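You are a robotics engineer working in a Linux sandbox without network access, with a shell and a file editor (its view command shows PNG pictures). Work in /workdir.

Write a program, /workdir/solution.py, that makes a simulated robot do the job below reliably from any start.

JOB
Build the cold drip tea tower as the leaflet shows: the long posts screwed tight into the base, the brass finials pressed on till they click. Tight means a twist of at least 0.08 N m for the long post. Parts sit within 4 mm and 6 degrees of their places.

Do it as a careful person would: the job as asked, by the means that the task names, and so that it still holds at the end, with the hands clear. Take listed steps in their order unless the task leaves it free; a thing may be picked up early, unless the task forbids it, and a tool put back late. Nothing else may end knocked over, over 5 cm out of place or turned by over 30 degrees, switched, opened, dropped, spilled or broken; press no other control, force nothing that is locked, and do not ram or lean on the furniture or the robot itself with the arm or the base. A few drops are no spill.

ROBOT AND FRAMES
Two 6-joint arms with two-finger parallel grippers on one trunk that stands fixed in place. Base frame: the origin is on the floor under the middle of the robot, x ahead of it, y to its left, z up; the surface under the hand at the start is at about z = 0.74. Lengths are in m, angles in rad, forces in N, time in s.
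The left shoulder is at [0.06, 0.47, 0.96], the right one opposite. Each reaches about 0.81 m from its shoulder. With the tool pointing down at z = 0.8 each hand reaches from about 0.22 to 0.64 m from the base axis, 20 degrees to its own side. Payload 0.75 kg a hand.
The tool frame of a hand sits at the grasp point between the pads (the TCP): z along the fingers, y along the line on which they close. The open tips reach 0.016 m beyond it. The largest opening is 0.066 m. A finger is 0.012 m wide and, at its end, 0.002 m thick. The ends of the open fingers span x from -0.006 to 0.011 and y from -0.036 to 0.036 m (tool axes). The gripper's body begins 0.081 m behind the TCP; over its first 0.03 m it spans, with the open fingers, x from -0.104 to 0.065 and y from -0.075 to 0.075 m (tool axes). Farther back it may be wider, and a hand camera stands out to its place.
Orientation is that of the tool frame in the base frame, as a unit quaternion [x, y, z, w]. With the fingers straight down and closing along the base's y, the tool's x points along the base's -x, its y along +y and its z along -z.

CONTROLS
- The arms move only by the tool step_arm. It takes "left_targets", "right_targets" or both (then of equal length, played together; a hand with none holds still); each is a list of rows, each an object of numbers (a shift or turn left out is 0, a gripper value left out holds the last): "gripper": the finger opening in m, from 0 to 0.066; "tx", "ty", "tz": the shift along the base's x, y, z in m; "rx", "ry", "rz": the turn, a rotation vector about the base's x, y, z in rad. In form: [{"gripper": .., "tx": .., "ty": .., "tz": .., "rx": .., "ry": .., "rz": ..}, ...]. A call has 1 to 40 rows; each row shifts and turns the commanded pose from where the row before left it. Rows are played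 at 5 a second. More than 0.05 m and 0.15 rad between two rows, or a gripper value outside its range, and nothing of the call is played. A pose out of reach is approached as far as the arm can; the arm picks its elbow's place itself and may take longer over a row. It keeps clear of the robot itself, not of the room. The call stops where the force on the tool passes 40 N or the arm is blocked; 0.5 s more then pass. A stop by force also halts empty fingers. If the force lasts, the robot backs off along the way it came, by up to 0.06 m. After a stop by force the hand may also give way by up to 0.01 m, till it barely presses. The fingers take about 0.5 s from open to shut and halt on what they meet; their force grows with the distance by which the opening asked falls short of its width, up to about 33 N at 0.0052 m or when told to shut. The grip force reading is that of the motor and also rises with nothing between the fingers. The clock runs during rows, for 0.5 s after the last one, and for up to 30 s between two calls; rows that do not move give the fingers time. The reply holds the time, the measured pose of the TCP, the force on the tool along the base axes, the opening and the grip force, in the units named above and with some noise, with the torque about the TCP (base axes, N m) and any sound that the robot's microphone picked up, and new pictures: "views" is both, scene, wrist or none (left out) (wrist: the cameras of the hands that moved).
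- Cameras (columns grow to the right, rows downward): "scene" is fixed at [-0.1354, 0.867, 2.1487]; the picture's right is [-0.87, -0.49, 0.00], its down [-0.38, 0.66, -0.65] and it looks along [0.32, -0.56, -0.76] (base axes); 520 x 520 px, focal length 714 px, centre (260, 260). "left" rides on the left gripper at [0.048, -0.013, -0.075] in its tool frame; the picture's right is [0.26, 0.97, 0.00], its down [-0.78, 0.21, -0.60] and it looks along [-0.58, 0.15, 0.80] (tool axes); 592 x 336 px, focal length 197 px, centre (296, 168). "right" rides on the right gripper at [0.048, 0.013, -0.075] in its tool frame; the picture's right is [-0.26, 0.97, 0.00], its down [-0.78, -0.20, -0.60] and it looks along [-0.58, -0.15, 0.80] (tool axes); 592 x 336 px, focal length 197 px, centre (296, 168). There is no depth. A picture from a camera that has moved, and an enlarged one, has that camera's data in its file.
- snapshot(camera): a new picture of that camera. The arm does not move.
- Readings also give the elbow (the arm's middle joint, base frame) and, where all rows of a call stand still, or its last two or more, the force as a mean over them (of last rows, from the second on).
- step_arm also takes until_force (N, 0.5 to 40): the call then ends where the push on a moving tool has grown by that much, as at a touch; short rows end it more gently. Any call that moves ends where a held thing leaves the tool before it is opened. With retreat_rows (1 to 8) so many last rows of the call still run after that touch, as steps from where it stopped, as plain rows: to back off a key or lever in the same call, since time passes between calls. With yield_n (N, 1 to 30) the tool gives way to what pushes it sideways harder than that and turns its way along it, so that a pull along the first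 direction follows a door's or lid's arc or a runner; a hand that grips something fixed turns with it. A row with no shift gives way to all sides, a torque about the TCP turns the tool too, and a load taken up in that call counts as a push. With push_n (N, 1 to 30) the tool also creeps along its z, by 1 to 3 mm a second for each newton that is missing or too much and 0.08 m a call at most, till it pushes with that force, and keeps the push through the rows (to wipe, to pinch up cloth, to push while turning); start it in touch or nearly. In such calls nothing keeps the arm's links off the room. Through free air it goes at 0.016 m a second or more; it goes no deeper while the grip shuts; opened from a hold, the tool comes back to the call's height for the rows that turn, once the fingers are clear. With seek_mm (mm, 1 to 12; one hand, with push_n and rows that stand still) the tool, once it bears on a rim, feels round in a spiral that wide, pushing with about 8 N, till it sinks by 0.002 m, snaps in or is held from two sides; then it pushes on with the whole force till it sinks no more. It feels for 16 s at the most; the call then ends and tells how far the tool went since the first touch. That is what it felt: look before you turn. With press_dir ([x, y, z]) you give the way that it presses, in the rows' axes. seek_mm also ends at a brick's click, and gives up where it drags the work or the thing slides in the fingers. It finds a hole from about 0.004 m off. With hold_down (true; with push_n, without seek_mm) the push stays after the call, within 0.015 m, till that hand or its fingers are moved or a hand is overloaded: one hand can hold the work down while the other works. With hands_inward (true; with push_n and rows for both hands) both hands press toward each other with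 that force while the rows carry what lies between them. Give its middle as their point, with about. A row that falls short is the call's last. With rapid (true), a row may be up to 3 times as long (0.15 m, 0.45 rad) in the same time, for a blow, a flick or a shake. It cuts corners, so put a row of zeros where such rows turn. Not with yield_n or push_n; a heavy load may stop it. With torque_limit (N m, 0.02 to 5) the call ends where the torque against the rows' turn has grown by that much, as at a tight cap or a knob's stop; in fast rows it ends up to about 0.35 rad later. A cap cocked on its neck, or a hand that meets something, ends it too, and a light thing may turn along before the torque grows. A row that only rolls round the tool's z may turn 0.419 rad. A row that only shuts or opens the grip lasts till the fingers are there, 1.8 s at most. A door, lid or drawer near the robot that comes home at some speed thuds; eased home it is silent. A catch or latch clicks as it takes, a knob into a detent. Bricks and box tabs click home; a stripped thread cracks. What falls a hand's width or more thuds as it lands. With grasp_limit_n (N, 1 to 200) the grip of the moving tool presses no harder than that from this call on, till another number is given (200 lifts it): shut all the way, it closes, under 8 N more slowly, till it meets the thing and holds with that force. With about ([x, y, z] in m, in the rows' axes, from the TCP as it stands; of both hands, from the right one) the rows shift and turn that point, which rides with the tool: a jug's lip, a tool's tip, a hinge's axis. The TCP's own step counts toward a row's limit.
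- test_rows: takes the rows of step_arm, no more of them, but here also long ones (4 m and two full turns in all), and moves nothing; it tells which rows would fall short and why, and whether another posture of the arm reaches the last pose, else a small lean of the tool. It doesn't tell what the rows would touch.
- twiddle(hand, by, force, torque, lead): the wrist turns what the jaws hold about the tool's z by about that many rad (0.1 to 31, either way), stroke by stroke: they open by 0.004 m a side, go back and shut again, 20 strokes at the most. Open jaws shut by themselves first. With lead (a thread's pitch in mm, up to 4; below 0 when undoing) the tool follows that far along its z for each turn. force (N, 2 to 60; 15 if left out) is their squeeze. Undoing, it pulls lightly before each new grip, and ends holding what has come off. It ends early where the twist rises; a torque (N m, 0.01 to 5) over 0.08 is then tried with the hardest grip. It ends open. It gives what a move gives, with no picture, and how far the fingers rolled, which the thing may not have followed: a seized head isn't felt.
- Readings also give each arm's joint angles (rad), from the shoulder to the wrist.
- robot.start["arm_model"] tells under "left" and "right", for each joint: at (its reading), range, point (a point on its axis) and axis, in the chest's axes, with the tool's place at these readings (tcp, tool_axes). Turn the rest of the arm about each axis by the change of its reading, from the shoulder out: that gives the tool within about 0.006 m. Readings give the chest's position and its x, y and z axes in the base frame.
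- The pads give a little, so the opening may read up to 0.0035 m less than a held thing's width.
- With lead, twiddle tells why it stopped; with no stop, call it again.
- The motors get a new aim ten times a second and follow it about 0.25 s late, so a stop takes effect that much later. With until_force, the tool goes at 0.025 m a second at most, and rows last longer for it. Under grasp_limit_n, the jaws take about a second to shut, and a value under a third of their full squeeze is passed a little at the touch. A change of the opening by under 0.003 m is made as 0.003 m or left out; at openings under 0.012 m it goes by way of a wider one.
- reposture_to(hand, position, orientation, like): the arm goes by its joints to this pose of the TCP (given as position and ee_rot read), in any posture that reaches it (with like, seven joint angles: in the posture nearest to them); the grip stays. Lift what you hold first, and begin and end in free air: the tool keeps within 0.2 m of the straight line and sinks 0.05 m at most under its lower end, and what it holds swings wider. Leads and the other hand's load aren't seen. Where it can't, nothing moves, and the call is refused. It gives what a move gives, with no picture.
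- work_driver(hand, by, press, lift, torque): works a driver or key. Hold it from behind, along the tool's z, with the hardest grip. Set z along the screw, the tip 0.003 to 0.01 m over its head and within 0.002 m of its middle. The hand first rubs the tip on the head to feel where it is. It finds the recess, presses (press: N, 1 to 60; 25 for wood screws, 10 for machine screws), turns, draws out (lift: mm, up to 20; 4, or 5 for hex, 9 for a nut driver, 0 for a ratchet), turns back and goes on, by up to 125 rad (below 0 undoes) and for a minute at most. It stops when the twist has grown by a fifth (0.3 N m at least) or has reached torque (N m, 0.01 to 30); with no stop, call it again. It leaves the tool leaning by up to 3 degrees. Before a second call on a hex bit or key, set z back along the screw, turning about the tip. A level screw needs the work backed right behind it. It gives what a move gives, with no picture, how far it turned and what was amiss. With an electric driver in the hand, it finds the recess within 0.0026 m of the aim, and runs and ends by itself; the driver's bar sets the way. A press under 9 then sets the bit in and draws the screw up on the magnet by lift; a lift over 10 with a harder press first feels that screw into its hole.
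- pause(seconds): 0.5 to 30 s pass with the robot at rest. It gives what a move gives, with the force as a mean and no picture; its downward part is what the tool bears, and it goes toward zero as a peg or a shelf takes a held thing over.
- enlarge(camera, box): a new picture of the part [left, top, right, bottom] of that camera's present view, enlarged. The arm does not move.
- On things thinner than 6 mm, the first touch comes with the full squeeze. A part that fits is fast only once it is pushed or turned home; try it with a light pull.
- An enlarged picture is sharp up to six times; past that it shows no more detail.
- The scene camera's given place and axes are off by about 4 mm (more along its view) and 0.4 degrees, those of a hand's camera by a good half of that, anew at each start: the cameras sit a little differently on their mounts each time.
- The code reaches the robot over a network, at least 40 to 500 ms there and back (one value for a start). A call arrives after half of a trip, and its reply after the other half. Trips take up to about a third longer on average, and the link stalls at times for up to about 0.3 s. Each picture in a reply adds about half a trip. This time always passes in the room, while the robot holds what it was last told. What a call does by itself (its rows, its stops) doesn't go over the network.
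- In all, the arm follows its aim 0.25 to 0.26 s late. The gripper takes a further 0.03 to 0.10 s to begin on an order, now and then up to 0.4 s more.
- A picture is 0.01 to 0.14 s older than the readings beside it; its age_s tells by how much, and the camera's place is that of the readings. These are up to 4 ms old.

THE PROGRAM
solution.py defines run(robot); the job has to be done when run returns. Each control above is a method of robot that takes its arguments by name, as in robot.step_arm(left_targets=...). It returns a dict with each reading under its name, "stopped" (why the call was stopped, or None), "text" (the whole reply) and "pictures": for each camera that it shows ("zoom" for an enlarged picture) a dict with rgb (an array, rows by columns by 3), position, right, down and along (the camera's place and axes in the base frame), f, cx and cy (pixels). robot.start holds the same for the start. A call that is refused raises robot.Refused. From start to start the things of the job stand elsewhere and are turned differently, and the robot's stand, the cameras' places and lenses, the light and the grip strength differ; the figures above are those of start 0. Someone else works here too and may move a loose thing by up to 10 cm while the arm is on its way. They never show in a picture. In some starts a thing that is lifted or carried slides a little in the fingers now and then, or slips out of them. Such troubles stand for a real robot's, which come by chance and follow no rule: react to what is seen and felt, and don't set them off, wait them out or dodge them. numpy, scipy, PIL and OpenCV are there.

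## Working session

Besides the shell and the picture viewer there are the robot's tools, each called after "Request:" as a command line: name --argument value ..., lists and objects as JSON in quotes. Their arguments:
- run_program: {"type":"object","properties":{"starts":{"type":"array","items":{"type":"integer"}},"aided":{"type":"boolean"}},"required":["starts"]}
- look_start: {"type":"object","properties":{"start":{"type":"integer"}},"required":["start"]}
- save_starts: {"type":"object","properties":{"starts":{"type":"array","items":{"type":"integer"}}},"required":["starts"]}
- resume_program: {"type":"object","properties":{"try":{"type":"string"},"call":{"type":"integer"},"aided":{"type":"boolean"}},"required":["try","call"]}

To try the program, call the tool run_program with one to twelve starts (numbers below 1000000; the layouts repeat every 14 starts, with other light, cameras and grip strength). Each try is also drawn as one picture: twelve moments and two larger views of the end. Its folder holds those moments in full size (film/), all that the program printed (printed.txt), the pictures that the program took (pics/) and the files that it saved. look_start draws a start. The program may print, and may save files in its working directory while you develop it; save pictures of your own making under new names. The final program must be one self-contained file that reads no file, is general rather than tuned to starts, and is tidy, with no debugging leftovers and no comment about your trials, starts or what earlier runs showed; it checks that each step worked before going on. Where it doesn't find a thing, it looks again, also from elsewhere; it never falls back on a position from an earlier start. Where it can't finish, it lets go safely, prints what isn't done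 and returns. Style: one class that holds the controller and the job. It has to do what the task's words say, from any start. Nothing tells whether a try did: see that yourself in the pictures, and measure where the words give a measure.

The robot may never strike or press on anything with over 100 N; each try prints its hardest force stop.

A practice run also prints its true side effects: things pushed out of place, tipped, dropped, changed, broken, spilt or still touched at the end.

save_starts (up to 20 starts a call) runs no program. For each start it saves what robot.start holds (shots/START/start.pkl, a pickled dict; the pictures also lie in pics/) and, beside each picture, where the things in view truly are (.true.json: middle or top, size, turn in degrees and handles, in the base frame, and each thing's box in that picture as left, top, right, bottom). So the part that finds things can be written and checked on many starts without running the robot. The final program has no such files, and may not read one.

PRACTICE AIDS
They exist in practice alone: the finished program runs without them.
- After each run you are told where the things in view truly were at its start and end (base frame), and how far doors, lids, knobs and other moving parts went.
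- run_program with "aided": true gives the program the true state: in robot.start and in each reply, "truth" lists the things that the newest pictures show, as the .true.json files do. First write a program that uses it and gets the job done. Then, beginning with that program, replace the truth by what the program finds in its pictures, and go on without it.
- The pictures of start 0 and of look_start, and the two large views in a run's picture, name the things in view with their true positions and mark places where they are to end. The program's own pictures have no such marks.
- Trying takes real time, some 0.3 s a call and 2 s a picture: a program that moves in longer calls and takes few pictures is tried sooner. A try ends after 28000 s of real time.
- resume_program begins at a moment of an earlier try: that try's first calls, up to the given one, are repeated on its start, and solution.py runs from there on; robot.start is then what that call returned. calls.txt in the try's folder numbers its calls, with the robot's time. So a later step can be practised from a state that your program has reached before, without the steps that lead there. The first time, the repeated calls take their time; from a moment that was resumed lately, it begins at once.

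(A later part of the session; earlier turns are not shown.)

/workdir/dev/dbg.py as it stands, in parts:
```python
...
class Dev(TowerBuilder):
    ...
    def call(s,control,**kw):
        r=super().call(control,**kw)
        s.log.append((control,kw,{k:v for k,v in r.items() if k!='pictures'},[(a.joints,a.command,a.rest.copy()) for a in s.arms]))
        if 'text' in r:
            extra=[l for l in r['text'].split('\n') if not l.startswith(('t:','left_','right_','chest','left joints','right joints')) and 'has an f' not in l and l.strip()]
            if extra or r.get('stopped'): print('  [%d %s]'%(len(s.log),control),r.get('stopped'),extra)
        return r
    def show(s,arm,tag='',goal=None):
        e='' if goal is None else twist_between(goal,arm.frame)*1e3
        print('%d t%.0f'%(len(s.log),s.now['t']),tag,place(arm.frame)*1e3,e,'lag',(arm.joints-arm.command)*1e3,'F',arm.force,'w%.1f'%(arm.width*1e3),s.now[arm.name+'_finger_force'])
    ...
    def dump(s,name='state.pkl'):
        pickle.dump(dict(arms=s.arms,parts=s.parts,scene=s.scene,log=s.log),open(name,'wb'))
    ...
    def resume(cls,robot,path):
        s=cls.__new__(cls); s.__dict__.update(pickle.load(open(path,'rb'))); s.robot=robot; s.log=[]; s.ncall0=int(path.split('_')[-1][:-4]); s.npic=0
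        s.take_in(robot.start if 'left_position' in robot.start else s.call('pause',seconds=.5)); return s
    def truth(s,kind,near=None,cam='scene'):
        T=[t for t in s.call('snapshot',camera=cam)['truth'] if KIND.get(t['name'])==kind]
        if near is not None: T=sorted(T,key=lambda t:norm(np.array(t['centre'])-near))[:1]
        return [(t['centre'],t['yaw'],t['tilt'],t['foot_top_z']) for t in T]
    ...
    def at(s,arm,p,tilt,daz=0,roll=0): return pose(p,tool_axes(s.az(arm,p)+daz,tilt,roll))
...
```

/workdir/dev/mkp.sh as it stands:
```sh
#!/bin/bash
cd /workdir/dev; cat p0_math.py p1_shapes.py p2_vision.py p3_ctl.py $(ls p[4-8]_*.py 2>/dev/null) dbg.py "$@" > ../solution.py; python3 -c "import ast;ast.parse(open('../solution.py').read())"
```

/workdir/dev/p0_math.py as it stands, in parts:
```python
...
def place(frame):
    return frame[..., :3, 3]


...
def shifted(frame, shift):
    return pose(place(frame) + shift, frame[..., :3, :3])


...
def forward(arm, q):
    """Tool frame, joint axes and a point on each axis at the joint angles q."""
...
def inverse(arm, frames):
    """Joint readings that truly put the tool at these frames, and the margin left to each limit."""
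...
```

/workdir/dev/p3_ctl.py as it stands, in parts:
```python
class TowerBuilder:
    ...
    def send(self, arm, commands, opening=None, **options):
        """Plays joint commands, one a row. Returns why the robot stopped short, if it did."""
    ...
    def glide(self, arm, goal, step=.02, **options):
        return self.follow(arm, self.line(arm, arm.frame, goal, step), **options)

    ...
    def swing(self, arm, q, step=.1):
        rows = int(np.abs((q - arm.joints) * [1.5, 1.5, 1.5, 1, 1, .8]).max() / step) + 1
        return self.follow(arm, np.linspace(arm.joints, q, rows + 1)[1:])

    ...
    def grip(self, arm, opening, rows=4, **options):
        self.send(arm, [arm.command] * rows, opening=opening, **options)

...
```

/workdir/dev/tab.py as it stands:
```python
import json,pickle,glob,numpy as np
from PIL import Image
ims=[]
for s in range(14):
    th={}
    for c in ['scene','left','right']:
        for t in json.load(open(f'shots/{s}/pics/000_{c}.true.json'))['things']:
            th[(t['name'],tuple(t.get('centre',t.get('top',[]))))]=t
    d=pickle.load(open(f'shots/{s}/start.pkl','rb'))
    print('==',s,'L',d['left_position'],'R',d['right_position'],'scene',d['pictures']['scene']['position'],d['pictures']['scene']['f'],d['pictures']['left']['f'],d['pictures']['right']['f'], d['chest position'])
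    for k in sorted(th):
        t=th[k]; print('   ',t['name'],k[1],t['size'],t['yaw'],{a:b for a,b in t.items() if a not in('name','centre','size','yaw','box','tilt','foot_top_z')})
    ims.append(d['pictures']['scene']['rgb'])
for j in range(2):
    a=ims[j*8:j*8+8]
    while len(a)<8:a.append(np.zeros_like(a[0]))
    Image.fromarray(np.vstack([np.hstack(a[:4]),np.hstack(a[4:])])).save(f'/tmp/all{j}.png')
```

```bash
cd /workdir; python3 dev/tab.py; cat runs/007_start6/printed.txt | grep -v taken; ls runs/007_start6 runs/007_start6/film; cat dev/dv.py dev/mont.py
```

```text
== 0 L [0.3331, 0.1189, 1.0463] R [0.3457, -0.2351, 1.0613] scene [-0.1354  0.867   2.1487] 714.3 196.7 196.7 [-0.0001, -0.0, 0.9601]
    brass finial (0.287, -0.035, 0.763) [0.024, 0.024, 0.026] 145.0 {}
    brass finial (0.406, 0.268, 0.763) [0.024, 0.024, 0.026] -88.0 {}
    brass finial (0.473, 0.082, 0.763) [0.024, 0.024, 0.026] -36.0 {}
    globe lid (0.595, 0.084, 0.765) [0.052, 0.052, 0.031] 177.0 {}
    leaf glass (0.328, -0.265, 0.786) [0.065, 0.063, 0.072] -173.0 {}
    long post (0.565, -0.38, 0.836) [0.019, 0.019, 0.158] 90.0 {}
    long post (0.565, -0.31, 0.836) [0.019, 0.019, 0.158] 90.0 {}
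    long post (0.565, -0.24, 0.836) [0.019, 0.019, 0.158] 90.0 {}
    ring shelf (0.34, 0.115, 0.767) [0.163, 0.164, 0.01] -90.0 {}
    ring shelf (0.52, 0.215, 0.767) [0.163, 0.164, 0.01] -90.0 {}
    short post (0.47, -0.38, 0.802) [0.019, 0.019, 0.105] -90.0 {}
    short post (0.47, -0.31, 0.802) [0.019, 0.019, 0.105] -90.0 {}
    short post (0.47, -0.24, 0.802) [0.019, 0.019, 0.105] -90.0 {}
    tea flask (0.469, -0.464, 0.795) [0.08, 0.08, 0.09] -35.0 {}
    tower base (0.435, -0.09, 0.761) [0.163, 0.164, 0.022] -90.0 {}
    water globe (0.35, -0.44, 0.817) [0.092, 0.09, 0.126] -90.0 {}
== 1 L [0.3861, 0.1567, 0.9642] R [0.3214, -0.7223, 1.0613] scene [0.1988 0.5084 1.6864] 447.9 196.7 196.7 [0.0001, -0.0001, 0.9599]
    brass finial (0.406, 0.335, 0.763) [0.024, 0.024, 0.026] 83.0 {}
    brass finial (0.456, 0.199, 0.763) [0.024, 0.024, 0.026] 82.0 {}
    brass finial (0.514, 0.15, 0.763) [0.024, 0.024, 0.026] -148.0 {}
    drip tower board (0.435, 0.01, 0.765) [0.82, 0.37, 0.05] -90.0 {}
    leaf glass (0.485, -0.367, 0.786) [0.065, 0.063, 0.072] -18.0 {}
    long post (0.565, -0.28, 0.836) [0.019, 0.019, 0.158] 90.0 {}
    long post (0.565, -0.21, 0.836) [0.019, 0.019, 0.158] 90.0 {}
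    long post (0.565, -0.14, 0.836) [0.019, 0.019, 0.158] 90.0 {}
    ring shelf (0.34, 0.215, 0.767) [0.163, 0.164, 0.01] -90.0 {}
    ring shelf (0.52, 0.315, 0.767) [0.163, 0.164, 0.01] -90.0 {}
    short post (0.47, -0.28, 0.802) [0.019, 0.019, 0.105] -90.0 {}
    short post (0.47, -0.21, 0.802) [0.019, 0.019, 0.105] -90.0 {}
    short post (0.47, -0.14, 0.802) [0.019, 0.019, 0.105] -90.0 {}
    tea flask (0.32, -0.198, 0.795) [0.08, 0.08, 0.09] 7.0 {}
    tower base (0.435, 0.01, 0.761) [0.163, 0.164, 0.022] -90.0 {}
    water globe (0.35, -0.34, 0.817) [0.092, 0.09, 0.126] -90.0 {}
== 2 L [0.3414, 0.0929, 1.011] R [0.3168, -0.1563, 1.0649] scene [ 0.107  -0.8697  1.8114] 699.8 196.7 196.7 [-0.0001, -0.0, 0.9599]
    brass finial (0.35, 0.053, 0.763) [0.024, 0.024, 0.026] 49.0 {}
    brass finial (0.51, 0.148, 0.763) [0.024, 0.024, 0.026] -174.0 {}
    brass finial (0.666, 0.165, 0.763) [0.024, 0.024, 0.026] 161.0 {}
    globe lid (0.625, -0.03, 0.765) [0.052, 0.052, 0.031] -90.0 {}
    leaf glass (0.517, -0.36, 0.786) [0.065, 0.063, 0.072] 86.0 {}
    long post (0.615, -0.28, 0.836) [0.019, 0.019, 0.158] 90.0 {}
    long post (0.615, -0.21, 0.836) [0.019, 0.019, 0.158] 90.0 {}
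    long post (0.615, -0.14, 0.836) [0.019, 0.019, 0.158] 90.0 {}
    ring shelf (0.39, 0.215, 0.767) [0.163, 0.164, 0.01] -90.0 {}
    ring shelf (0.57, 0.315, 0.767) [0.163, 0.164, 0.01] -90.0 {}
    short post (0.52, -0.28, 0.802) [0.019, 0.019, 0.105] -90.0 {}
    short post (0.52, -0.21, 0.802) [0.019, 0.019, 0.105] -90.0 {}
    short post (0.52, -0.14, 0.802) [0.019, 0.019, 0.105] -90.0 {}
    tea flask (0.358, -0.16, 0.795) [0.08, 0.08, 0.09] -166.0 {}
    tower base (0.485, 0.01, 0.761) [0.163, 0.164, 0.022] -90.0 {}
    water globe (0.344, -0.413, 0.803) [0.092, 0.09, 0.126] -109.0 {}
== 3 L [0.3396, 0.0959, 0.984] R [0.3619, -0.209, 1.0519] scene [-0.0485  0.8243  2.2611] 714.3 196.7 196.7 [0.0001, -0.0001, 0.96]
    brass finial (0.369, 0.089, 0.763) [0.024, 0.024, 0.026] -168.0 {}
    brass finial (0.443, 0.329, 0.763) [0.024, 0.024, 0.026] 5.0 {}
    brass finial (0.549, 0.145, 0.763) [0.024, 0.024, 0.026] 26.0 {}
    globe lid (0.625, -0.03, 0.765) [0.052, 0.052, 0.031] -90.0 {}
    leaf glass (0.583, -0.387, 0.786) [0.065, 0.063, 0.072] 34.0 {}
    long post (0.615, -0.28, 0.836) [0.019, 0.019, 0.158] 90.0 {}
    long post (0.615, -0.21, 0.836) [0.019, 0.019, 0.158] 90.0 {}
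    long post (0.615, -0.14, 0.836) [0.019, 0.019, 0.158] 90.0 {}
    ring shelf (0.39, 0.215, 0.767) [0.163, 0.164, 0.01] -90.0 {}
    ring shelf (0.57, 0.315, 0.767) [0.163, 0.164, 0.01] -90.0 {}
    short post (0.52, -0.28, 0.802) [0.019, 0.019, 0.105] -90.0 {}
    short post (0.52, -0.21, 0.802) [0.019, 0.019, 0.105] -90.0 {}
    short post (0.52, -0.14, 0.802) [0.019, 0.019, 0.105] -90.0 {}
    tea flask (0.335, -0.013, 0.795) [0.08, 0.08, 0.09] -65.0 {}
    tower base (0.485, 0.01, 0.761) [0.163, 0.164, 0.022] -90.0 {}
    water globe (0.423, -0.21, 0.813) [0.092, 0.09, 0.126] -170.0 {}
== 4 L [0.3505, 0.0407, 0.9944] R [0.387, -0.3037, 0.9991] scene [0.2836 0.5169 1.5384] 509.8 196.7 196.7 [-0.0001, 0.0, 0.96]
    brass finial (0.359, -0.019, 0.763) [0.024, 0.024, 0.026] 45.0 {}
    brass finial (0.656, -0.34, 0.763) [0.024, 0.024, 0.026] 95.0 {}
    brass finial (0.656, 0.104, 0.763) [0.024, 0.024, 0.026] -57.0 {}
    globe lid (0.538, 0.078, 0.765) [0.052, 0.052, 0.031] -56.0 {}
    leaf glass (0.44, -0.354, 0.786) [0.065, 0.063, 0.072] 24.0 {}
    long post (0.615, -0.38, 0.836) [0.019, 0.019, 0.158] 90.0 {}
    long post (0.615, -0.31, 0.836) [0.019, 0.019, 0.158] 90.0 {}
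    long post (0.615, -0.24, 0.836) [0.019, 0.019, 0.158] 90.0 {}
    ring shelf (0.39, 0.115, 0.767) [0.163, 0.164, 0.01] -90.0 {}
    ring shelf (0.57, 0.215, 0.767) [0.163, 0.164, 0.01] -90.0 {}
    short post (0.52, -0.38, 0.802) [0.019, 0.019, 0.105] -90.0 {}
    short post (0.52, -0.31, 0.802) [0.019, 0.019, 0.105] -90.0 {}
    short post (0.52, -0.24, 0.802) [0.019, 0.019, 0.105] -90.0 {}
    tea flask (0.335, -0.141, 0.795) [0.08, 0.08, 0.09] 163.0 {}
    tower base (0.485, -0.09, 0.761) [0.163, 0.164, 0.022] -90.0 {}
    water globe (0.328, -0.466, 0.813) [0.092, 0.09, 0.126] 81.0 {}
== 5 L [0.2677, 0.112, 1.0662] R [0.3261, -0.1362, 1.0488] scene [0.3165 0.6579 1.5494] 497.6 196.7 196.7 [-0.0, -0.0, 0.9599]
    brass finial (0.502, 0.23, 0.763) [0.024, 0.024, 0.026] 72.0 {}
    brass finial (0.574, 0.247, 0.763) [0.024, 0.024, 0.026] -56.0 {}
    brass finial (0.664, 0.212, 0.763) [0.024, 0.024, 0.026] 111.0 {}
    globe lid (0.35, -0.067, 0.765) [0.052, 0.052, 0.031] -142.0 {}
    leaf glass (0.514, -0.321, 0.786) [0.065, 0.063, 0.072] -82.0 {}
    long post (0.615, -0.23, 0.836) [0.019, 0.019, 0.158] 90.0 {}
    long post (0.615, -0.16, 0.836) [0.019, 0.019, 0.158] 90.0 {}
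    long post (0.615, -0.09, 0.836) [0.019, 0.019, 0.158] 90.0 {}
    ring shelf (0.39, 0.265, 0.767) [0.163, 0.164, 0.01] -90.0 {}
    ring shelf (0.57, 0.365, 0.767) [0.163, 0.164, 0.01] -90.0 {}
    short post (0.52, -0.23, 0.802) [0.019, 0.019, 0.105] -90.0 {}
    short post (0.52, -0.16, 0.802) [0.019, 0.019, 0.105] -90.0 {}
    short post (0.52, -0.09, 0.802) [0.019, 0.019, 0.105] -90.0 {}
    tea flask (0.33, 0.047, 0.795) [0.08, 0.08, 0.09] -110.0 {}
    tower base (0.485, 0.06, 0.761) [0.163, 0.164, 0.022] -90.0 {}
    water globe (0.379, -0.169, 0.813) [0.092, 0.09, 0.126] -97.0 {}
== 6 L [0.3358, 0.111, 1.0326] R [0.3025, -0.7384, 0.9944] scene [ 0.0458 -0.6378  1.7819] 612.0 196.7 196.7 [-0.0, 0.0001, 0.9598]
    brass finial (0.58, 0.055, 0.763) [0.024, 0.024, 0.026] 90.0 {}
    brass finial (0.58, 0.115, 0.763) [0.024, 0.024, 0.026] 90.0 {}
    brass finial (0.585, 0.163, 0.763) [0.024, 0.024, 0.026] 53.0 {}
    globe lid (0.513, 0.175, 0.765) [0.052, 0.052, 0.031] 132.0 {}
    leaf glass (0.479, -0.359, 0.786) [0.065, 0.063, 0.072] 92.0 {}
    long post (0.565, -0.28, 0.836) [0.019, 0.019, 0.158] 90.0 {}
    long post (0.565, -0.21, 0.836) [0.019, 0.019, 0.158] 90.0 {}
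    long post (0.565, -0.14, 0.836) [0.019, 0.019, 0.158] 90.0 {}
    ring shelf (0.34, 0.215, 0.767) [0.163, 0.164, 0.01] -90.0 {}
    ring shelf (0.52, 0.315, 0.767) [0.163, 0.164, 0.01] -90.0 {}
    short post (0.47, -0.28, 0.802) [0.019, 0.019, 0.105] -90.0 {}
    short post (0.47, -0.21, 0.802) [0.019, 0.019, 0.105] -90.0 {}
    short post (0.47, -0.14, 0.802) [0.019, 0.019, 0.105] -90.0 {}
    tea flask (0.298, -0.155, 0.795) [0.08, 0.08, 0.09] -57.0 {}
    water globe (0.285, -0.414, 0.803) [0.092, 0.09, 0.126] 63.0 {}
    wiper cage (0.47, -0.8, 0.775) [0.108, 0.108, 0.07] -90.0 {}
== 7 L [0.3414, 0.2418, 1.0288] R [0.3546, -0.678, 0.9539] scene [ 0.1984 -0.8339  1.6695] 672.9 196.7 196.7 [-0.0001, 0.0001, 0.96]
    brass finial (0.554, 0.22, 0.763) [0.024, 0.024, 0.026] -157.0 {}
    brass finial (0.606, 0.253, 0.763) [0.024, 0.024, 0.026] -97.0 {}
    brass finial (0.63, 0.165, 0.763) [0.024, 0.024, 0.026] 90.0 {}
    globe lid (0.625, 0.02, 0.765) [0.052, 0.052, 0.031] -90.0 {}
    leaf glass (0.311, 0.079, 0.786) [0.065, 0.063, 0.072] 178.0 {}
    long post (0.615, -0.23, 0.836) [0.019, 0.019, 0.158] 90.0 {}
    long post (0.615, -0.16, 0.836) [0.019, 0.019, 0.158] 90.0 {}
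    long post (0.615, -0.09, 0.836) [0.019, 0.019, 0.158] 90.0 {}
    ring shelf (0.39, 0.265, 0.767) [0.163, 0.164, 0.01] -90.0 {}
    ring shelf (0.57, 0.365, 0.767) [0.163, 0.164, 0.01] -90.0 {}
    short post (0.52, -0.23, 0.802) [0.019, 0.019, 0.105] -90.0 {}
    short post (0.52, -0.16, 0.802) [0.019, 0.019, 0.105] -90.0 {}
    short post (0.52, -0.09, 0.802) [0.019, 0.019, 0.105] -90.0 {}
    tea flask (0.38, -0.09, 0.795) [0.08, 0.08, 0.09] -90.0 {}
    water globe (0.452, -0.357, 0.803) [0.092, 0.09, 0.126] -178.0 {}
    wiper cage (0.52, -0.75, 0.775) [0.108, 0.108, 0.07] -90.0 {}
== 8 L [0.3094, 0.1722, 1.0834] R [0.3242, -0.1408, 1.0522] scene [0.3608 0.6815 1.5375] 489.6 196.7 196.7 [-0.0001, -0.0001, 0.9602]
    brass finial (0.511, 0.219, 0.763) [0.024, 0.024, 0.026] -163.0 {}
    brass finial (0.569, 0.256, 0.763) [0.024, 0.024, 0.026] 7.0 {}
    brass finial (0.601, 0.203, 0.763) [0.024, 0.024, 0.026] -120.0 {}
    globe lid (0.625, 0.02, 0.765) [0.052, 0.052, 0.031] -90.0 {}
    leaf glass (0.529, -0.316, 0.786) [0.065, 0.063, 0.072] -101.0 {}
    long post (0.615, -0.23, 0.836) [0.019, 0.019, 0.158] 90.0 {}
    long post (0.615, -0.16, 0.836) [0.019, 0.019, 0.158] 90.0 {}
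    long post (0.615, -0.09, 0.836) [0.019, 0.019, 0.158] 90.0 {}
    ring shelf (0.39, 0.265, 0.767) [0.163, 0.164, 0.01] -90.0 {}
    ring shelf (0.57, 0.365, 0.767) [0.163, 0.164, 0.01] -90.0 {}
    short post (0.52, -0.23, 0.802) [0.019, 0.019, 0.105] -90.0 {}
    short post (0.52, -0.16, 0.802) [0.019, 0.019, 0.105] -90.0 {}
    short post (0.52, -0.09, 0.802) [0.019, 0.019, 0.105] -90.0 {}
    tea flask (0.336, 0.004, 0.795) [0.08, 0.08, 0.09] -177.0 {}
    tower base (0.485, 0.06, 0.761) [0.163, 0.164, 0.022] -90.0 {}
    water globe (0.432, -0.198, 0.813) [0.092, 0.09, 0.126] -91.0 {}
== 9 L [0.3177, 0.1556, 1.0515] R [0.4245, -0.7562, 1.008] scene [ 0.0337 -0.7624  1.683 ] 714.3 196.7 196.7 [-0.0, 0.0001, 0.9603]
    brass finial (0.454, 0.423, 0.763) [0.024, 0.024, 0.026] 55.0 {}
    brass finial (0.63, 0.105, 0.763) [0.024, 0.024, 0.026] 90.0 {}
    brass finial (0.701, 0.207, 0.751) [0.024, 0.024, 0.026] -125.0 {}
    globe lid (0.321, 0.043, 0.765) [0.052, 0.052, 0.031] -4.0 {}
    leaf glass (0.595, -0.328, 0.786) [0.065, 0.063, 0.072] -42.0 {}
    long post (0.615, -0.23, 0.836) [0.019, 0.019, 0.158] 90.0 {}
    long post (0.615, -0.16, 0.836) [0.019, 0.019, 0.158] 90.0 {}
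    long post (0.615, -0.09, 0.836) [0.019, 0.019, 0.158] 90.0 {}
    ring shelf (0.39, 0.265, 0.767) [0.163, 0.164, 0.01] -90.0 {}
    ring shelf (0.57, 0.365, 0.767) [0.163, 0.164, 0.01] -90.0 {}
    short post (0.52, -0.23, 0.802) [0.019, 0.019, 0.105] -90.0 {}
    short post (0.52, -0.16, 0.802) [0.019, 0.019, 0.105] -90.0 {}
    short post (0.52, -0.09, 0.802) [0.019, 0.019, 0.105] -90.0 {}
    tea flask (0.32, -0.16, 0.795) [0.08, 0.08, 0.09] 176.0 {}
    water globe (0.45, -0.341, 0.813) [0.092, 0.09, 0.126] -163.0 {}
    wiper cage (0.52, -0.75, 0.775) [0.108, 0.108, 0.07] -90.0 {}
== 10 L [0.2882, 0.0154, 1.0521] R [0.4043, -0.3432, 1.0074] scene [0.1874 0.5814 1.4417] 536.6 196.7 196.7 [0.0001, -0.0001, 0.9598]
    brass finial (0.384, 0.264, 0.763) [0.024, 0.024, 0.026] 22.0 {}
    brass finial (0.463, 0.086, 0.763) [0.024, 0.024, 0.026] -17.0 {}
    brass finial (0.505, 0.089, 0.763) [0.024, 0.024, 0.026] 6.0 {}
    globe lid (0.277, -0.158, 0.765) [0.052, 0.052, 0.031] -95.0 {}
    leaf glass (0.534, -0.491, 0.786) [0.065, 0.063, 0.072] 83.0 {}
    long post (0.565, -0.38, 0.836) [0.019, 0.019, 0.158] 90.0 {}
    long post (0.565, -0.31, 0.836) [0.019, 0.019, 0.158] 90.0 {}
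    long post (0.565, -0.24, 0.836) [0.019, 0.019, 0.158] 90.0 {}
    ring shelf (0.34, 0.115, 0.767) [0.163, 0.164, 0.01] -90.0 {}
    ring shelf (0.52, 0.215, 0.767) [0.163, 0.164, 0.01] -90.0 {}
    short post (0.47, -0.38, 0.802) [0.019, 0.019, 0.105] -90.0 {}
    short post (0.47, -0.31, 0.802) [0.019, 0.019, 0.105] -90.0 {}
    short post (0.47, -0.24, 0.802) [0.019, 0.019, 0.105] -90.0 {}
    tea flask (0.33, -0.24, 0.795) [0.08, 0.08, 0.09] -90.0 {}
    tower base (0.435, -0.09, 0.761) [0.163, 0.164, 0.022] -90.0 {}
    water globe (0.347, -0.352, 0.813) [0.092, 0.09, 0.126] 107.0 {}
== 11 L [0.3269, 0.1358, 1.044] R [0.3227, -0.1454, 1.0586] scene [ 0.0165 -0.9799  1.6851] 714.3 196.7 196.7 [0.0, 0.0001, 0.9598]
    brass finial (0.493, 0.153, 0.763) [0.024, 0.024, 0.026] -19.0 {}
    brass finial (0.58, 0.055, 0.763) [0.024, 0.024, 0.026] 90.0 {}
    brass finial (0.671, 0.176, 0.753) [0.024, 0.024, 0.026] -21.0 {}
    globe lid (0.575, -0.03, 0.765) [0.052, 0.052, 0.031] -90.0 {}
    leaf glass (0.27, 0.006, 0.786) [0.065, 0.063, 0.072] -51.0 {}
    long post (0.565, -0.28, 0.836) [0.019, 0.019, 0.158] 90.0 {}
    long post (0.565, -0.21, 0.836) [0.019, 0.019, 0.158] 90.0 {}
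    long post (0.565, -0.14, 0.836) [0.019, 0.019, 0.158] 90.0 {}
    ring shelf (0.34, 0.215, 0.767) [0.163, 0.164, 0.01] -90.0 {}
    ring shelf (0.52, 0.315, 0.767) [0.163, 0.164, 0.01] -90.0 {}
    short post (0.47, -0.28, 0.802) [0.019, 0.019, 0.105] -90.0 {}
    short post (0.47, -0.21, 0.802) [0.019, 0.019, 0.105] -90.0 {}
    short post (0.47, -0.14, 0.802) [0.019, 0.019, 0.105] -90.0 {}
    tea flask (0.282, -0.123, 0.795) [0.08, 0.08, 0.09] 114.0 {}
    tower base (0.435, 0.01, 0.761) [0.163, 0.164, 0.022] -90.0 {}
    water globe (0.295, -0.384, 0.813) [0.092, 0.09, 0.126] -46.0 {}
== 12 L [0.3024, 0.1846, 1.0723] R [0.3358, -0.7034, 0.9854] scene [0.0678 0.3951 1.764 ] 509.7 196.7 196.7 [-0.0, -0.0001, 0.9601]
    brass finial (0.504, 0.248, 0.763) [0.024, 0.024, 0.026] -64.0 {}
    brass finial (0.566, 0.19, 0.763) [0.024, 0.024, 0.026] 99.0 {}
    brass finial (0.665, 0.208, 0.763) [0.024, 0.024, 0.026] 23.0 {}
    globe lid (0.309, 0.021, 0.765) [0.052, 0.052, 0.031] 110.0 {}
    leaf glass (0.395, -0.222, 0.786) [0.065, 0.063, 0.072] 52.0 {}
    long post (0.615, -0.23, 0.836) [0.019, 0.019, 0.158] 90.0 {}
    long post (0.615, -0.16, 0.836) [0.019, 0.019, 0.158] 90.0 {}
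    long post (0.615, -0.09, 0.836) [0.019, 0.019, 0.158] 90.0 {}
    ring shelf (0.39, 0.265, 0.767) [0.163, 0.164, 0.01] -90.0 {}
    ring shelf (0.57, 0.365, 0.767) [0.163, 0.164, 0.01] -90.0 {}
    short post (0.52, -0.23, 0.802) [0.019, 0.019, 0.105] -90.0 {}
    short post (0.52, -0.16, 0.802) [0.019, 0.019, 0.105] -90.0 {}
    short post (0.52, -0.09, 0.802) [0.019, 0.019, 0.105] -90.0 {}
    tea flask (0.48, -0.365, 0.793) [0.08, 0.08, 0.09] -138.0 {}
    water globe (0.605, -0.317, 0.813) [0.092, 0.09, 0.126] -85.0 {}
    wiper cage (0.52, -0.75, 0.775) [0.108, 0.108, 0.07] -90.0 {}
== 13 L [0.2707, 0.1036, 1.0789] R [0.4624, -0.2952, 0.9923] scene [0.1211 0.6858 1.9228] 681.5 196.7 196.7 [-0.0002, -0.0, 0.96]
    brass finial (0.324, -0.023, 0.763) [0.024, 0.024, 0.026] -136.0 {}
    brass finial (0.58, 0.115, 0.763) [0.024, 0.024, 0.026] 90.0 {}
    brass finial (0.618, 0.183, 0.763) [0.024, 0.024, 0.026] -7.0 {}
    globe lid (0.497, 0.181, 0.765) [0.052, 0.052, 0.031] -90.0 {}
    leaf glass (0.641, -0.351, 0.781) [0.065, 0.063, 0.072] -121.0 {}
    long post (0.565, -0.28, 0.836) [0.019, 0.019, 0.158] 90.0 {}
    long post (0.565, -0.21, 0.836) [0.019, 0.019, 0.158] 90.0 {}
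    long post (0.565, -0.14, 0.836) [0.019, 0.019, 0.158] 90.0 {}
    ring shelf (0.34, 0.215, 0.767) [0.163, 0.164, 0.01] -90.0 {}
    ring shelf (0.52, 0.315, 0.767) [0.163, 0.164, 0.01] -90.0 {}
    short post (0.47, -0.28, 0.802) [0.019, 0.019, 0.105] -90.0 {}
    short post (0.47, -0.21, 0.802) [0.019, 0.019, 0.105] -90.0 {}
    short post (0.47, -0.14, 0.802) [0.019, 0.019, 0.105] -90.0 {}
    tea flask (0.29, -0.184, 0.795) [0.08, 0.08, 0.09] 18.0 {}
    tower base (0.435, 0.01, 0.761) [0.163, 0.164, 0.022] -90.0 {}
    water globe (0.448, -0.391, 0.813) [0.092, 0.09, 0.126] -139.0 {}
/workdir/runs/007_start6 True
left True 668 0.88 [  2.9  -2.5   0.3  16.6  -5.1 -33.9]
left True 601 0.87 [  0.9   2.5  -2.7 -15.4   6.8  -7.6]
left True 442 0.86 [ 1.4  2.7 -0.3  1.4  2.   1.6]
left True 749 0.85 [ 0.1 -0.4  0.5  2.7  4.3 -0.4]
left True 558 0.85 [ 0.2 -0.1 -0.  -3.4  0.4  0.5]
left True 707 0.85 [ 0.2  0.6 -0.1 -0.1 -0.6 -0.2]
right True 808 0.95 [  0.2   4.7   2.6   8.6  -1.2 -20.7]
right True 623 0.91 [ -4.9  -1.1  -4.6   2.7 -11.3   0.6]
right True 624 0.84 [-0.8  0.6 -1.8 -6.8  2.3  2.1]
right True 647 0.84 [ 1.3 -0.7  0.1  3.3  2.9  1.5]
right True 530 0.82 [ 1.2  0.   1.  -0.9  1.5  2.7]
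right True 779 0.81 [0.1 0.3 1.2 1.5 1.4 1. ]
CKPT 30 cal t 83.7
32 t89 above [ 522.2 -168.3  978.5]  lag [  1.1   3.   28.8 -11.3   0.9  12.8] F [-1.8 -2.7  0.7] w40.0 0.0
33 t90 pre [ 542.7 -155.4  907.1] [ 1.7  0.3  0.3  1.4  1.5 -0.9] lag [-2.5  8.3 17.7  7.6  8.2 -3.9] F [-2.9 -1.6  0.5] w40.0 0.1
38 t95 pre [ 540.5 -155.7  906.4] [-0.4 -0.1 -0.4 -1.5  1.  -0.3] lag [-5.1 30.8  1.  -1.9  4.9 -2.2] F [ 2.8  2.1 -0.2] w40.0 0.0
True [-0.6  0.1  0.3 -1.9  0.7 -0. ]
40 t98 at [ 567.8 -143.6  878.7] [ 2.8 -3.6 -0.3 -4.3  0.8 -4.7] lag [ 6.8  8.9 13.8 -0.7  9.9 -1.6] F [-3.5 -0.8  0.9] w40.0 0.0
45 t103 at [ 565.  -140.9  878.3] [ 0.  -0.9 -0.7 -7.4 -5.5  1.3] lag [  9.8  35.2  18.4 -21.3   2.9  23.2] F [-0.4  0.  -1.9] w40.0 0.0
CKPT 45 at post t 102.9
46 t104 grip [ 565.7 -141.2  879.7] [ 0.7 -1.2  0.7 -6.8 -8.7 -1.1] lag [  9.5  33.5  17.7 -33.8   2.3  36. ] F [ 1.8 -0.2 -0.2] w17.8 23.4
[([0.566, -0.14, 0.837], 90.0, 0, [0.758, 0.916])]
48 t107 lift [ 565.8 -142.1  917.3] [ 0.8 -2.1 -1.7 -7.5 -6.3  6.6] lag [ 5.6 36.2 22.6  2.6 -3.4 -7.4] F [ 0.4  0.8 -2.2] w17.4 22.6
[([0.564, -0.141, 0.863], 82.0, 2, [0.784, 0.943])] [ 0.6 -0.1  0.9]
53 t114 over [402.7 -47.1 902.3] [ 0.7  0.   0.3 -2.3  1.7 -0.1] lag [ 5.6  9.3  1.4  5.9  7.3 -5.7] F [-0.8  0.4  1.2] w17.4 23.3
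58 t119 over [401.8 -48.5 900.6] [-0.2 -1.3 -1.4 -6.2  5.9 -1.4] lag [-6.1 31.9  3.7 -1.3  5.9 -1.7] F [ 2.   1.2 -1.2] w17.4 22.6
[([0.399, -0.047, 0.847], 99.0, 2, [0.768, 0.926])] [ 0.4 -0.   0.9] [ 0.4 -0.   0.8]
CKPT 64 over hole t 123.9
runs/007_start6:
calls.txt
ck_30.pkl
ck_45.pkl
ck_64.pkl
d001_right.png
d002_right.png
d003_scene.png
d004_right.png
d005_left.png
d006_left.png
film
film.png
pics
printed.txt
solution.py
state.pkl

runs/007_start6/film:
00_0s.png
01_15s.png
02_23s.png
03_38s.png
04_59s.png
05_66s.png
06_84s.png
07_89s.png
08_100s.png
09_107s.png
10_114s.png
11_124s.png
import numpy as np, cv2, pickle, json
from scipy.optimize import least_squares
from kin import *
np.set_printoptions(precision=2,suppress=True,linewidth=200)
class V:
    def __init__(s,d):
        s.rgb=d['rgb']; s.p=np.array(d['position'],float); s.R=Rot.from_matrix(np.array([d['right'],d['down'],d['along']]).T).as_matrix()
        s.f=d['f']; s.c=np.array([d['cx'],d['cy']]); s.img=cv2.GaussianBlur(s.rgb.astype(np.float32),(0,0),.7)
    def px(s,P,x=None):
        p,R=(s.p,s.R) if x is None else (s.p+x[:3],rv(x[3:6])@s.R)
        d=(P-p)@R; return s.c+s.f*d[...,:2]/d[...,2:]
    def at(s,uv):
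        uv=(uv-.5).astype(np.float32); return cv2.remap(s.img,uv[...,0],uv[...,1],cv2.INTER_LINEAR,borderMode=cv2.BORDER_REPLICATE)
def load(png):
    d=json.load(open(png[:-4]+'.json')); d['rgb']=cv2.imread(png)[:,:,::-1].copy(); return V(d)
def circle(c,r,n=60,a0=0,a1=2*np.pi):
    a=np.linspace(a0,a1,n,endpoint=False)+(a1-a0)/n/2; u=np.c_[np.cos(a),np.sin(a),0*a]
    return np.array(c)+r*u,np.c_[-u[:,1],u[:,0],0*a]
def find(v,P,T,L,pol,x=None):
    uv=v.px(P,x); t=v.px(P+1e-4*T,x)-uv; t/=np.linalg.norm(t,axis=1)[:,None]; n=np.c_[-t[:,1],t[:,0]]
    s=np.arange(-L-1,L+1.01,.5); I=v.at(uv[:,None]+s[None,:,None]*n[:,None])
    g=I[:,2:]-I[:,:-2]; s=s[1:-1]; m=np.linalg.norm(g,axis=2)
    m=m*((g.sum(2)*pol[:,None])>=0)
    k=np.argmax((m*np.exp(-.5*(s/L)**2))[:,1:-1],1)+1; i=np.arange(len(k))
    a,b,c=m[i,k-1],m[i,k],m[i,k+1]; off=s[k]+.5*np.clip(.5*(a-c)/np.minimum(a-2*b+c,-1e-6),-1,1)
    H,W=v.rgb.shape[:2]; ok=(b>5)&(b>=a)&(b>=c)&(uv[:,0]>3)&(uv[:,1]>3)&(uv[:,0]<W-3)&(uv[:,1]<H-3)
    return uv+off[:,None]*n,n,ok
def grid(v,c,half,z0,z1,sc=4,x=None,along=None):
    "picture resampled on the upright plane through c that faces the camera; sc px per mm"
    d=np.array(c[:2])-v.p[:2]; d/=np.linalg.norm(d); e=np.array([d[1],-d[0],0])
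    a=np.arange(-half,half,1e-3/sc); z=np.arange(z1,z0,-1e-3/sc)
    P=np.array([c[0],c[1],0])+a[None,:,None]*e+z[:,None,None]*np.array([0,0,1])
    im=v.at(v.px(P,x)).clip(0,255).astype(np.uint8).copy()
    for k in range(int(np.ceil(z0*100)),int(z1*100)+1):
        y=int((z1-k/100)*1e3*sc); cv2.line(im,(0,y),(12,y),(0,0,255),1); cv2.putText(im,str(k*10),(14,y+4),0,.35,(0,0,255))
    return im
import sys,numpy as np
from PIL import Image,ImageDraw
def mont(files,out,cols=3,scale=1.0,label=True):
    ims=[Image.open(f).convert('RGB') for f in files]
    if scale!=1: ims=[i.resize((int(i.width*scale),int(i.height*scale)),Image.LANCZOS) for i in ims]
    w=max(i.width for i in ims);h=max(i.height for i in ims)
    rows=(len(ims)+cols-1)//cols
    M=Image.new('RGB',(w*cols,h*rows))
    for k,(i,f) in enumerate(zip(ims,files)):
        M.paste(i,((k%cols)*w,(k//cols)*h))
        if label: ImageDraw.Draw(M).text(((k%cols)*w+3,(k//cols)*h+3),f.split('/')[-1],fill=(0,0,255))
    M.save(out)
if __name__=='__main__':
    mont(sys.argv[4:],sys.argv[1],int(sys.argv[2]),float(sys.argv[3]))
```

```bash
cd /workdir; cat shots/6/pics/000_scene.true.json | head -150; ls pics shots/6 shots/6/pics
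```

```text
{"time_s": 0.0, "things": [{"name": "ring shelf", "centre": [0.52, 0.315, 0.767], "size": [0.163, 0.164, 0.01], "yaw": -90.0, "tilt": 0, "foot_top_z": [0.762, 0.772], "box": [194, 128, 263, 179]}, {"name": "ring shelf", "centre": [0.34, 0.215, 0.767], "size": [0.163, 0.164, 0.01], "yaw": -90.0, "tilt": 0, "foot_top_z": [0.762, 0.772], "box": [141, 181, 217, 241]}, {"name": "short post", "centre": [0.47, -0.14, 0.802], "size": [0.019, 0.019, 0.105], "yaw": -90.0, "tilt": 0, "foot_top_z": [0.75, 0.855], "box": [314, 275, 327, 311]}, {"name": "short post", "centre": [0.47, -0.21, 0.802], "size": [0.019, 0.019, 0.105], "yaw": -90.0, "tilt": 0, "foot_top_z": [0.75, 0.855], "box": [334, 302, 349, 337]}, {"name": "short post", "centre": [0.47, -0.28, 0.802], "size": [0.019, 0.019, 0.105], "yaw": -90.0, "tilt": 0, "foot_top_z": [0.75, 0.855], "box": [356, 332, 373, 366]}, {"name": "tea flask", "centre": [0.298, -0.155, 0.795], "size": [0.08, 0.08, 0.09], "yaw": -57.0, "tilt": 0, "foot_top_z": [0.75, 0.84], "box": [225, 317, 269, 371]}, {"name": "leaf glass", "centre": [0.479, -0.359, 0.786], "size": [0.065, 0.063, 0.072], "yaw": 92.0, "tilt": 0, "foot_top_z": [0.75, 0.822], "box": [375, 361, 414, 406]}, {"name": "water globe", "centre": [0.285, -0.414, 0.803], "size": [0.092, 0.09, 0.126], "yaw": 63.0, "tilt": 0, "foot_top_z": [0.74, 0.866], "box": [293, 433, 352, 493]}, {"name": "globe lid", "centre": [0.513, 0.175, 0.765], "size": [0.052, 0.052, 0.031], "yaw": 132.0, "tilt": 0, "foot_top_z": [0.75, 0.781], "box": [245, 184, 268, 203]}, {"name": "long post", "centre": [0.565, -0.14, 0.836], "size": [0.019, 0.019, 0.158], "yaw": 90.0, "tilt": 0, "foot_top_z": [0.757, 0.915], "box": [354, 234, 372, 285]}, {"name": "brass finial", "centre": [0.585, 0.163, 0.763], "size":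 [0.024, 0.024, 0.026], "yaw": 53.0, "tilt": 0, "foot_top_z": [0.75, 0.776], "box": [281, 178, 291, 191]}, {"name": "long post", "centre": [0.565, -0.21, 0.836], "size": [0.019, 0.019, 0.158], "yaw": 90.0, "tilt": 0, "foot_top_z": [0.757, 0.915], "box": [375, 260, 396, 311]}, {"name": "brass finial", "centre": [0.58, 0.115, 0.763], "size": [0.024, 0.024, 0.026], "yaw": 90.0, "tilt": 0, "foot_top_z": [0.75, 0.776], "box": [291, 192, 301, 206]}, {"name": "long post", "centre": [0.565, -0.28, 0.836], "size": [0.019, 0.019, 0.158], "yaw": 90.0, "tilt": 0, "foot_top_z": [0.757, 0.915], "box": [398, 289, 422, 338]}, {"name": "brass finial", "centre": [0.58, 0.055, 0.763], "size": [0.024, 0.024, 0.026], "yaw": 90.0, "tilt": 0, "foot_top_z": [0.75, 0.776], "box": [305, 209, 316, 223]}, {"name": "wiper cage", "centre": [0.47, -0.8, 0.775], "size": [0.108, 0.108, 0.07], "yaw": -90.0, "tilt": 0, "foot_top_z": [0.74, 0.81]}]}pics:

shots/6:
pics
start.pkl

shots/6/pics:
000_left.json
000_left.png
000_left.true.json
000_right.json
000_right.png
000_right.true.json
000_scene.json
000_scene.png
000_scene.true.json
```

View /workdir/start0/pics/000_scene.png

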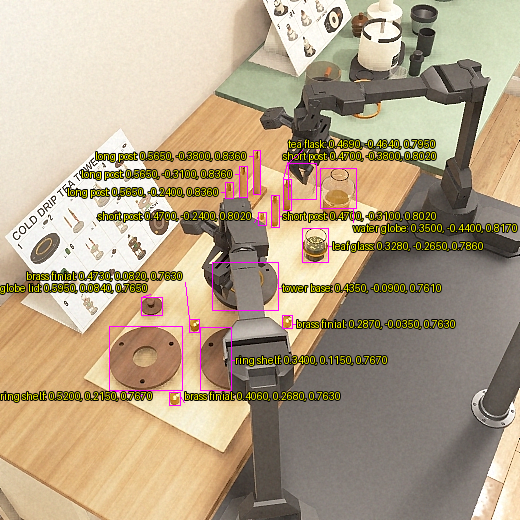

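```bash
cd /workdir; ls runs; for d in runs/*; do echo $d $(ls $d/pics/*.png | wc -l); done; python3 dev/mont.py /tmp/m.png 2 1 runs/007_start6/d001_right.png runs/007_start6/d002_right.png runs/007_start6/d005_left.png runs/007_start6/d006_left.png; cat runs/007_start6/calls.txt | tail -22; ls runs/007_start6/pics | tail -20
```

```text
002_start1
003_start9
004_start0
005_start6
006_start2
007_start6
runs/002_start1 3
runs/003_start9 14
runs/004_start0 3
runs/005_start6 36
runs/006_start2 17
runs/007_start6 24
43 100.8 s step_arm
44 101.9 s step_arm
45 102.9 s step_arm
46 104.5 s step_arm
47 104.6 s snapshot
48 107.2 s step_arm
49 107.3 s snapshot
50 107.4 s snapshot
51 108.8 s step_arm
52 111.6 s step_arm
53 113.6 s step_arm
54 114.6 s step_arm
55 115.7 s step_arm
56 116.8 s step_arm
57 117.8 s step_arm
58 118.8 s step_arm
59 118.8 s snapshot
60 119.0 s enlarge
61 119.3 s snapshot
62 123.9 s step_arm
63 124.0 s snapshot
64 124.4 s enlarge
038_right.json
038_right.png
051_right.json
051_right.png
060_scene.json
060_scene.png
062_scene.json
062_scene.png
063_right.json
063_right.png
073_scene.json
073_scene.png
074_zoom.json
074_zoom.png
075_right.json
075_right.png
077_left.json
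077_left.png
078_zoom.json
078_zoom.png
```

View /tmp/m.png

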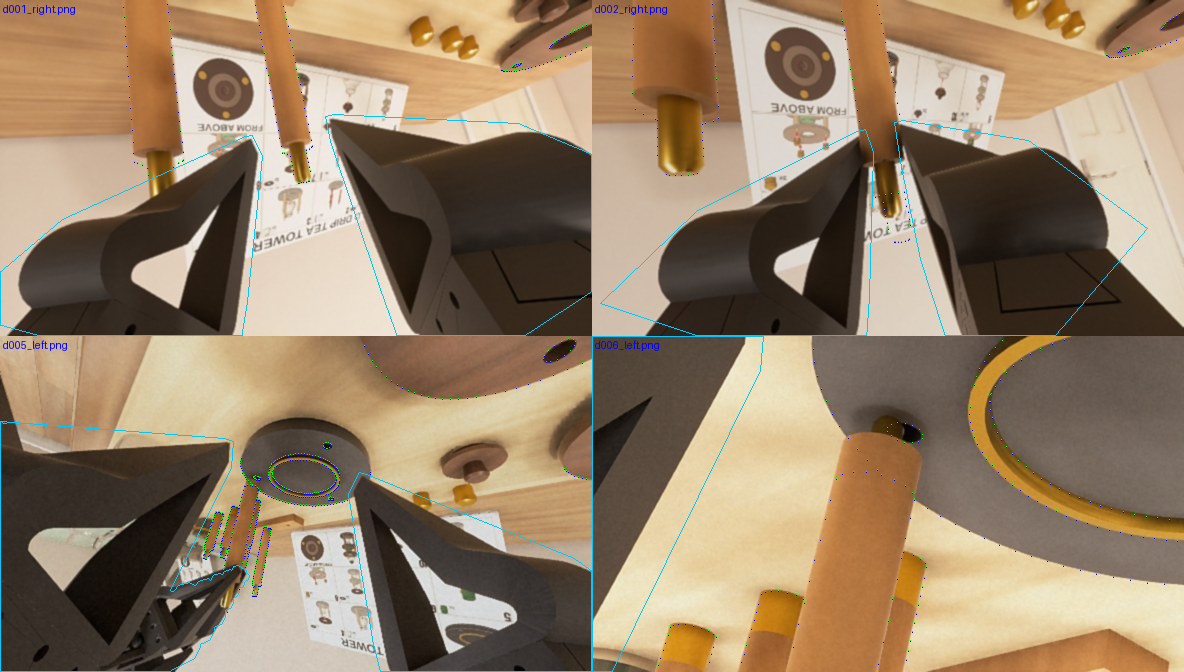

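```bash
cd /workdir/dev; python3 - <<'E'
s=open('dbg.py').read()
s=s.replace("and 'has an f' not in l and l.strip()]","and 'has an f' not in l and l.strip() and l.strip()!='taken']")
open('dbg.py','w').write(s)
E
cat > e5.py <<'E'
def run(robot):
    b=Dev.resume(robot,'/workdir/runs/007_start6/ck_30.pkl'); arm=b.right
    def row(tag): print(tag,'t%.1f'%b.now['t'],'q',(arm.joints-q0)*1e3,'lag',(arm.joints-arm.command)*1e3,'F',arm.force,np.array(b.now['right_torque'])*100)
    G=b.at(arm,np.array([.43,-.0,.90]),.6); b.swing(arm,inverse(arm,shifted(G,[0,0,.08]))[0]); b.grip(arm,0,1); b.glide(arm,G); q0=arm.joints; print(q0*1e3)
    row('start')
    k=np.array([.7,1.3,1.2,.7,.7,.7])*.003
    for sgn,n in ((1,14),(-1,18),(1,16)):
        for i in range(n):
            b.send(arm,[arm.command+sgn*k]); row('step%+d'%sgn)
        for s in (1,3,8): b.call('pause',seconds=s); row('pause')
    G=b.at(arm,np.array([.435,.01,.795]),.6); b.glide(arm,G,.01); row('low'); b.show(arm,'low',G); q0=arm.joints
    for i in range(14):
        F=forward(arm,arm.command)[0]; b.send(arm,[inverse(Record(**{**arm.__dict__,'errors':np.zeros(18)}),shifted(F,[0,0,-.005]))[0]]*2); row('press'); print('    ',place(arm.frame)*1e3)
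        if arm.force[2]>22 or arm.force[2]<-22: break
    print(b.now['text'])
    print(b.truth('base'))
    b.dump()
E
./mkp.sh e5.py
```

```text
(no output)
```

Request:
resume_program --try "007_start6" --call 30 --aided true

```text
start 6: the program ran to its end; ended at 181 s after 68 calls; force stops 0; side effects: dt base is still touched; picture: runs/008_start6/film.png
truly, at the start (base frame, m): ring shelf middle [0.52, 0.315, 0.767], turned -90.0 degrees; ring shelf middle [0.34, 0.215, 0.767], turned -90.0 degrees; short post middle [0.47, -0.14, 0.802], turned -90.0 degrees; short post middle [0.47, -0.21, 0.802], turned -90.0 degrees; short post middle [0.47, -0.28, 0.802], turned -90.0 degrees; tea flask middle [0.298, -0.155, 0.795], turned -57.0 degrees; leaf glass middle [0.479, -0.359, 0.786], turned 92.0 degrees; water globe middle [0.285, -0.414, 0.803], turned 63.0 degrees; globe lid middle [0.513, 0.175, 0.765], turned 132.0 degrees; long post middle [0.565, -0.14, 0.836], turned 90.0 degrees; brass finial middle [0.585, 0.163, 0.763], turned 53.0 degrees; long post middle [0.565, -0.21, 0.836], turned 90.0 degrees; brass finial middle [0.58, 0.115, 0.763], turned 90.0 degrees; long post middle [0.565, -0.28, 0.836], turned 90.0 degrees; brass finial middle [0.58, 0.055, 0.763], turned 90.0 degrees; wiper cage middle [0.47, -0.8, 0.775], turned -90.0 degrees
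truly, at the end (base frame, m): ring shelf middle [0.52, 0.315, 0.767], turned -90.0 degrees; ring shelf middle [0.34, 0.215, 0.767], turned -90.0 degrees; short post middle [0.47, -0.14, 0.802], turned -90.0 degrees; short post middle [0.47, -0.21, 0.802], turned -90.0 degrees; short post middle [0.47, -0.28, 0.802], turned -90.0 degrees; tea flask middle [0.298, -0.155, 0.795], turned -57.0 degrees; leaf glass middle [0.479, -0.359, 0.786], turned 92.0 degrees; water globe middle [0.285, -0.414, 0.803], turned 63.0 degrees; globe lid middle [0.513, 0.175, 0.765], turned 132.0 degrees; long post middle [0.565, -0.14, 0.836], turned 90.0 degrees; brass finial middle [0.585, 0.163, 0.763], turned 54.0 degrees; long post middle [0.565, -0.21, 0.836], turned 90.0 degrees; brass finial middle [0.58, 0.115, 0.763], turned 90.0 degrees; long post middle [0.565, -0.28, 0.836], turned 90.0 degrees; brass finial middle [0.58, 0.055, 0.763], turned 90.0 degrees; tower base middle [0.435, 0.01, 0.761], turned -90.0 degrees
 0.5] [ 4. -1.  2.]
step+1 t159.0 q [11.1 47.7 42.2 31.8 31.7 20. ] lag [-6.3 10.3 -0.8  7.   8.5 -6.9] F [-0.5 -0.7  1.1] [2. 1. 1.]
pause t160.6 q [11.3 47.7 42.8 31.8 31.5 20.1] lag [-6.1 10.4 -0.2  7.1  8.3 -6.8] F [ 0.2 -0.8  0.1] [ 4.  3. -1.]
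pause t164.2 q [11.8 49.5 41.9 32.1 32.3 18.9] lag [-5.5 12.2 -1.2  7.3  9.1 -7.9] F [-0.9 -0.2  1.3] [ 1. -6. -7.]
pause t172.8 q [12.7 50.5 44.  33.2 32.5 18.8] lag [-4.6 13.2  1.   8.4  9.3 -8. ] F [-0.8 -1.   1.1] [ 1. -2. -1.]
low t175.0 q [   7.3  207.1   11.5    0.7 -212.1    0.6] lag [ 6.9  6.4 24.4  2.   0.5  0.7] F [-2.9 -2.7  1.4] [-2.  7.  3.]
61 t175 low [435.3   7.8 794.4] [ 0.3 -2.2 -0.6 -1.7  0.2 -0.1] lag [ 6.9  6.4 24.4  2.   0.5  0.7] F [-2.9 -2.7  1.4] w0.0 15.7
press t176.0 q [-0.3 10.3 -1.1 -0.6 -9.9 -0.2] lag [ 6.5  6.9 22.9  0.8  0.7  1.2] F [-2.9 -2.2  1. ] [-5.  4. -2.]
     [435.7   7.9 789.7]
press t177.0 q [ -0.2  18.2  -1.8  -0.1 -18.8  -0.3] lag [ 6.7  4.9 22.1  0.5  1.9  1.8] F [-2.3 -3.   2.4] [-6.  6.  2.]
     [435.8   8.2 786.1]
press t178.0 q [  0.2  22.9  -9.4  -0.8 -22.6  -0.3] lag [ 7.1 -0.5 14.7 -0.8  8.   2.5] F [-6.6 -8.7 10.3] [-15.  16.   1.]
     [437.2  10.3 786.3]
press t179.0 q [ -0.8  26.  -11.8   1.  -29.5  -3.7] lag [ 6.1 -7.7 12.8  0.3 10.9 -0.1] F [-8.2 -9.7 13.1] [-18.  16.   4.]
     [438.4  11.1 786.1]
press t180.0 q [ -0.5  27.8 -12.2   1.4 -38.4  -3.1] lag [  6.4 -16.2  13.1  -0.1  11.5   1.3] F [-10.6 -12.4  17.2] [-20.  18.  -1.]
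     [439.1  12.2 786.2]
press t181.0 q [ -1.2  30.8 -14.1   5.8 -45.5 -10.4] lag [  5.7 -23.8  12.3   3.5  13.9  -5.2] F [-13.4 -16.7  22.7] [-33.  25.  -1.]
     [440.   13.1 785.9]
t: 181.0
left_position: [0.2524, 0.5088, 1.1344]
left_ee_rot: [-0.099, 0.974, 0.02, 0.202]
left_contact_force: [0.3, -0.4, -1.2]
left_torque: [-0.01, -0.01, 0.0]
left_width: 0.0659
left_finger_force: 0.2
left_joint angles: [-0.199, -0.768, 0.0, 1.997, 0.002, 1.506, 0.0]
left_elbow: [-0.1019, 0.4372, 1.2169]
right_position: [0.4437, 0.0088, 0.7851]
right_ee_rot: [-0.425, 0.853, 0.131, 0.274]
right_contact_force: [-13.4, -16.7, 22.7]
right_torque: [-0.33, 0.25, -0.01]
right_width: 0.0
right_finger_force: 15.4
right_joint angles: [0.892, 0.801, 0.0, 1.405, 0.031, 0.319, -0.059]
right_elbow: [0.2211, -0.2699, 1.1259]
right joints allow a turn about the tool's z of: [3.142, -2.967]
chest position: [-0.0005, -0.0002, 0.9598]
chest axes: [[1.0, 0.0, 0.0006], [0.0, 1.0, 0.0004], [-0.0006, -0.0004, 1.0]]
[([0.435, 0.01, 0.761], -90.0, 0, [0.75, 0.772])]
```

```bash
cd /workdir; ls runs
```

```text
002_start1
003_start9
004_start0
005_start6
006_start2
007_start6
008_start6
```

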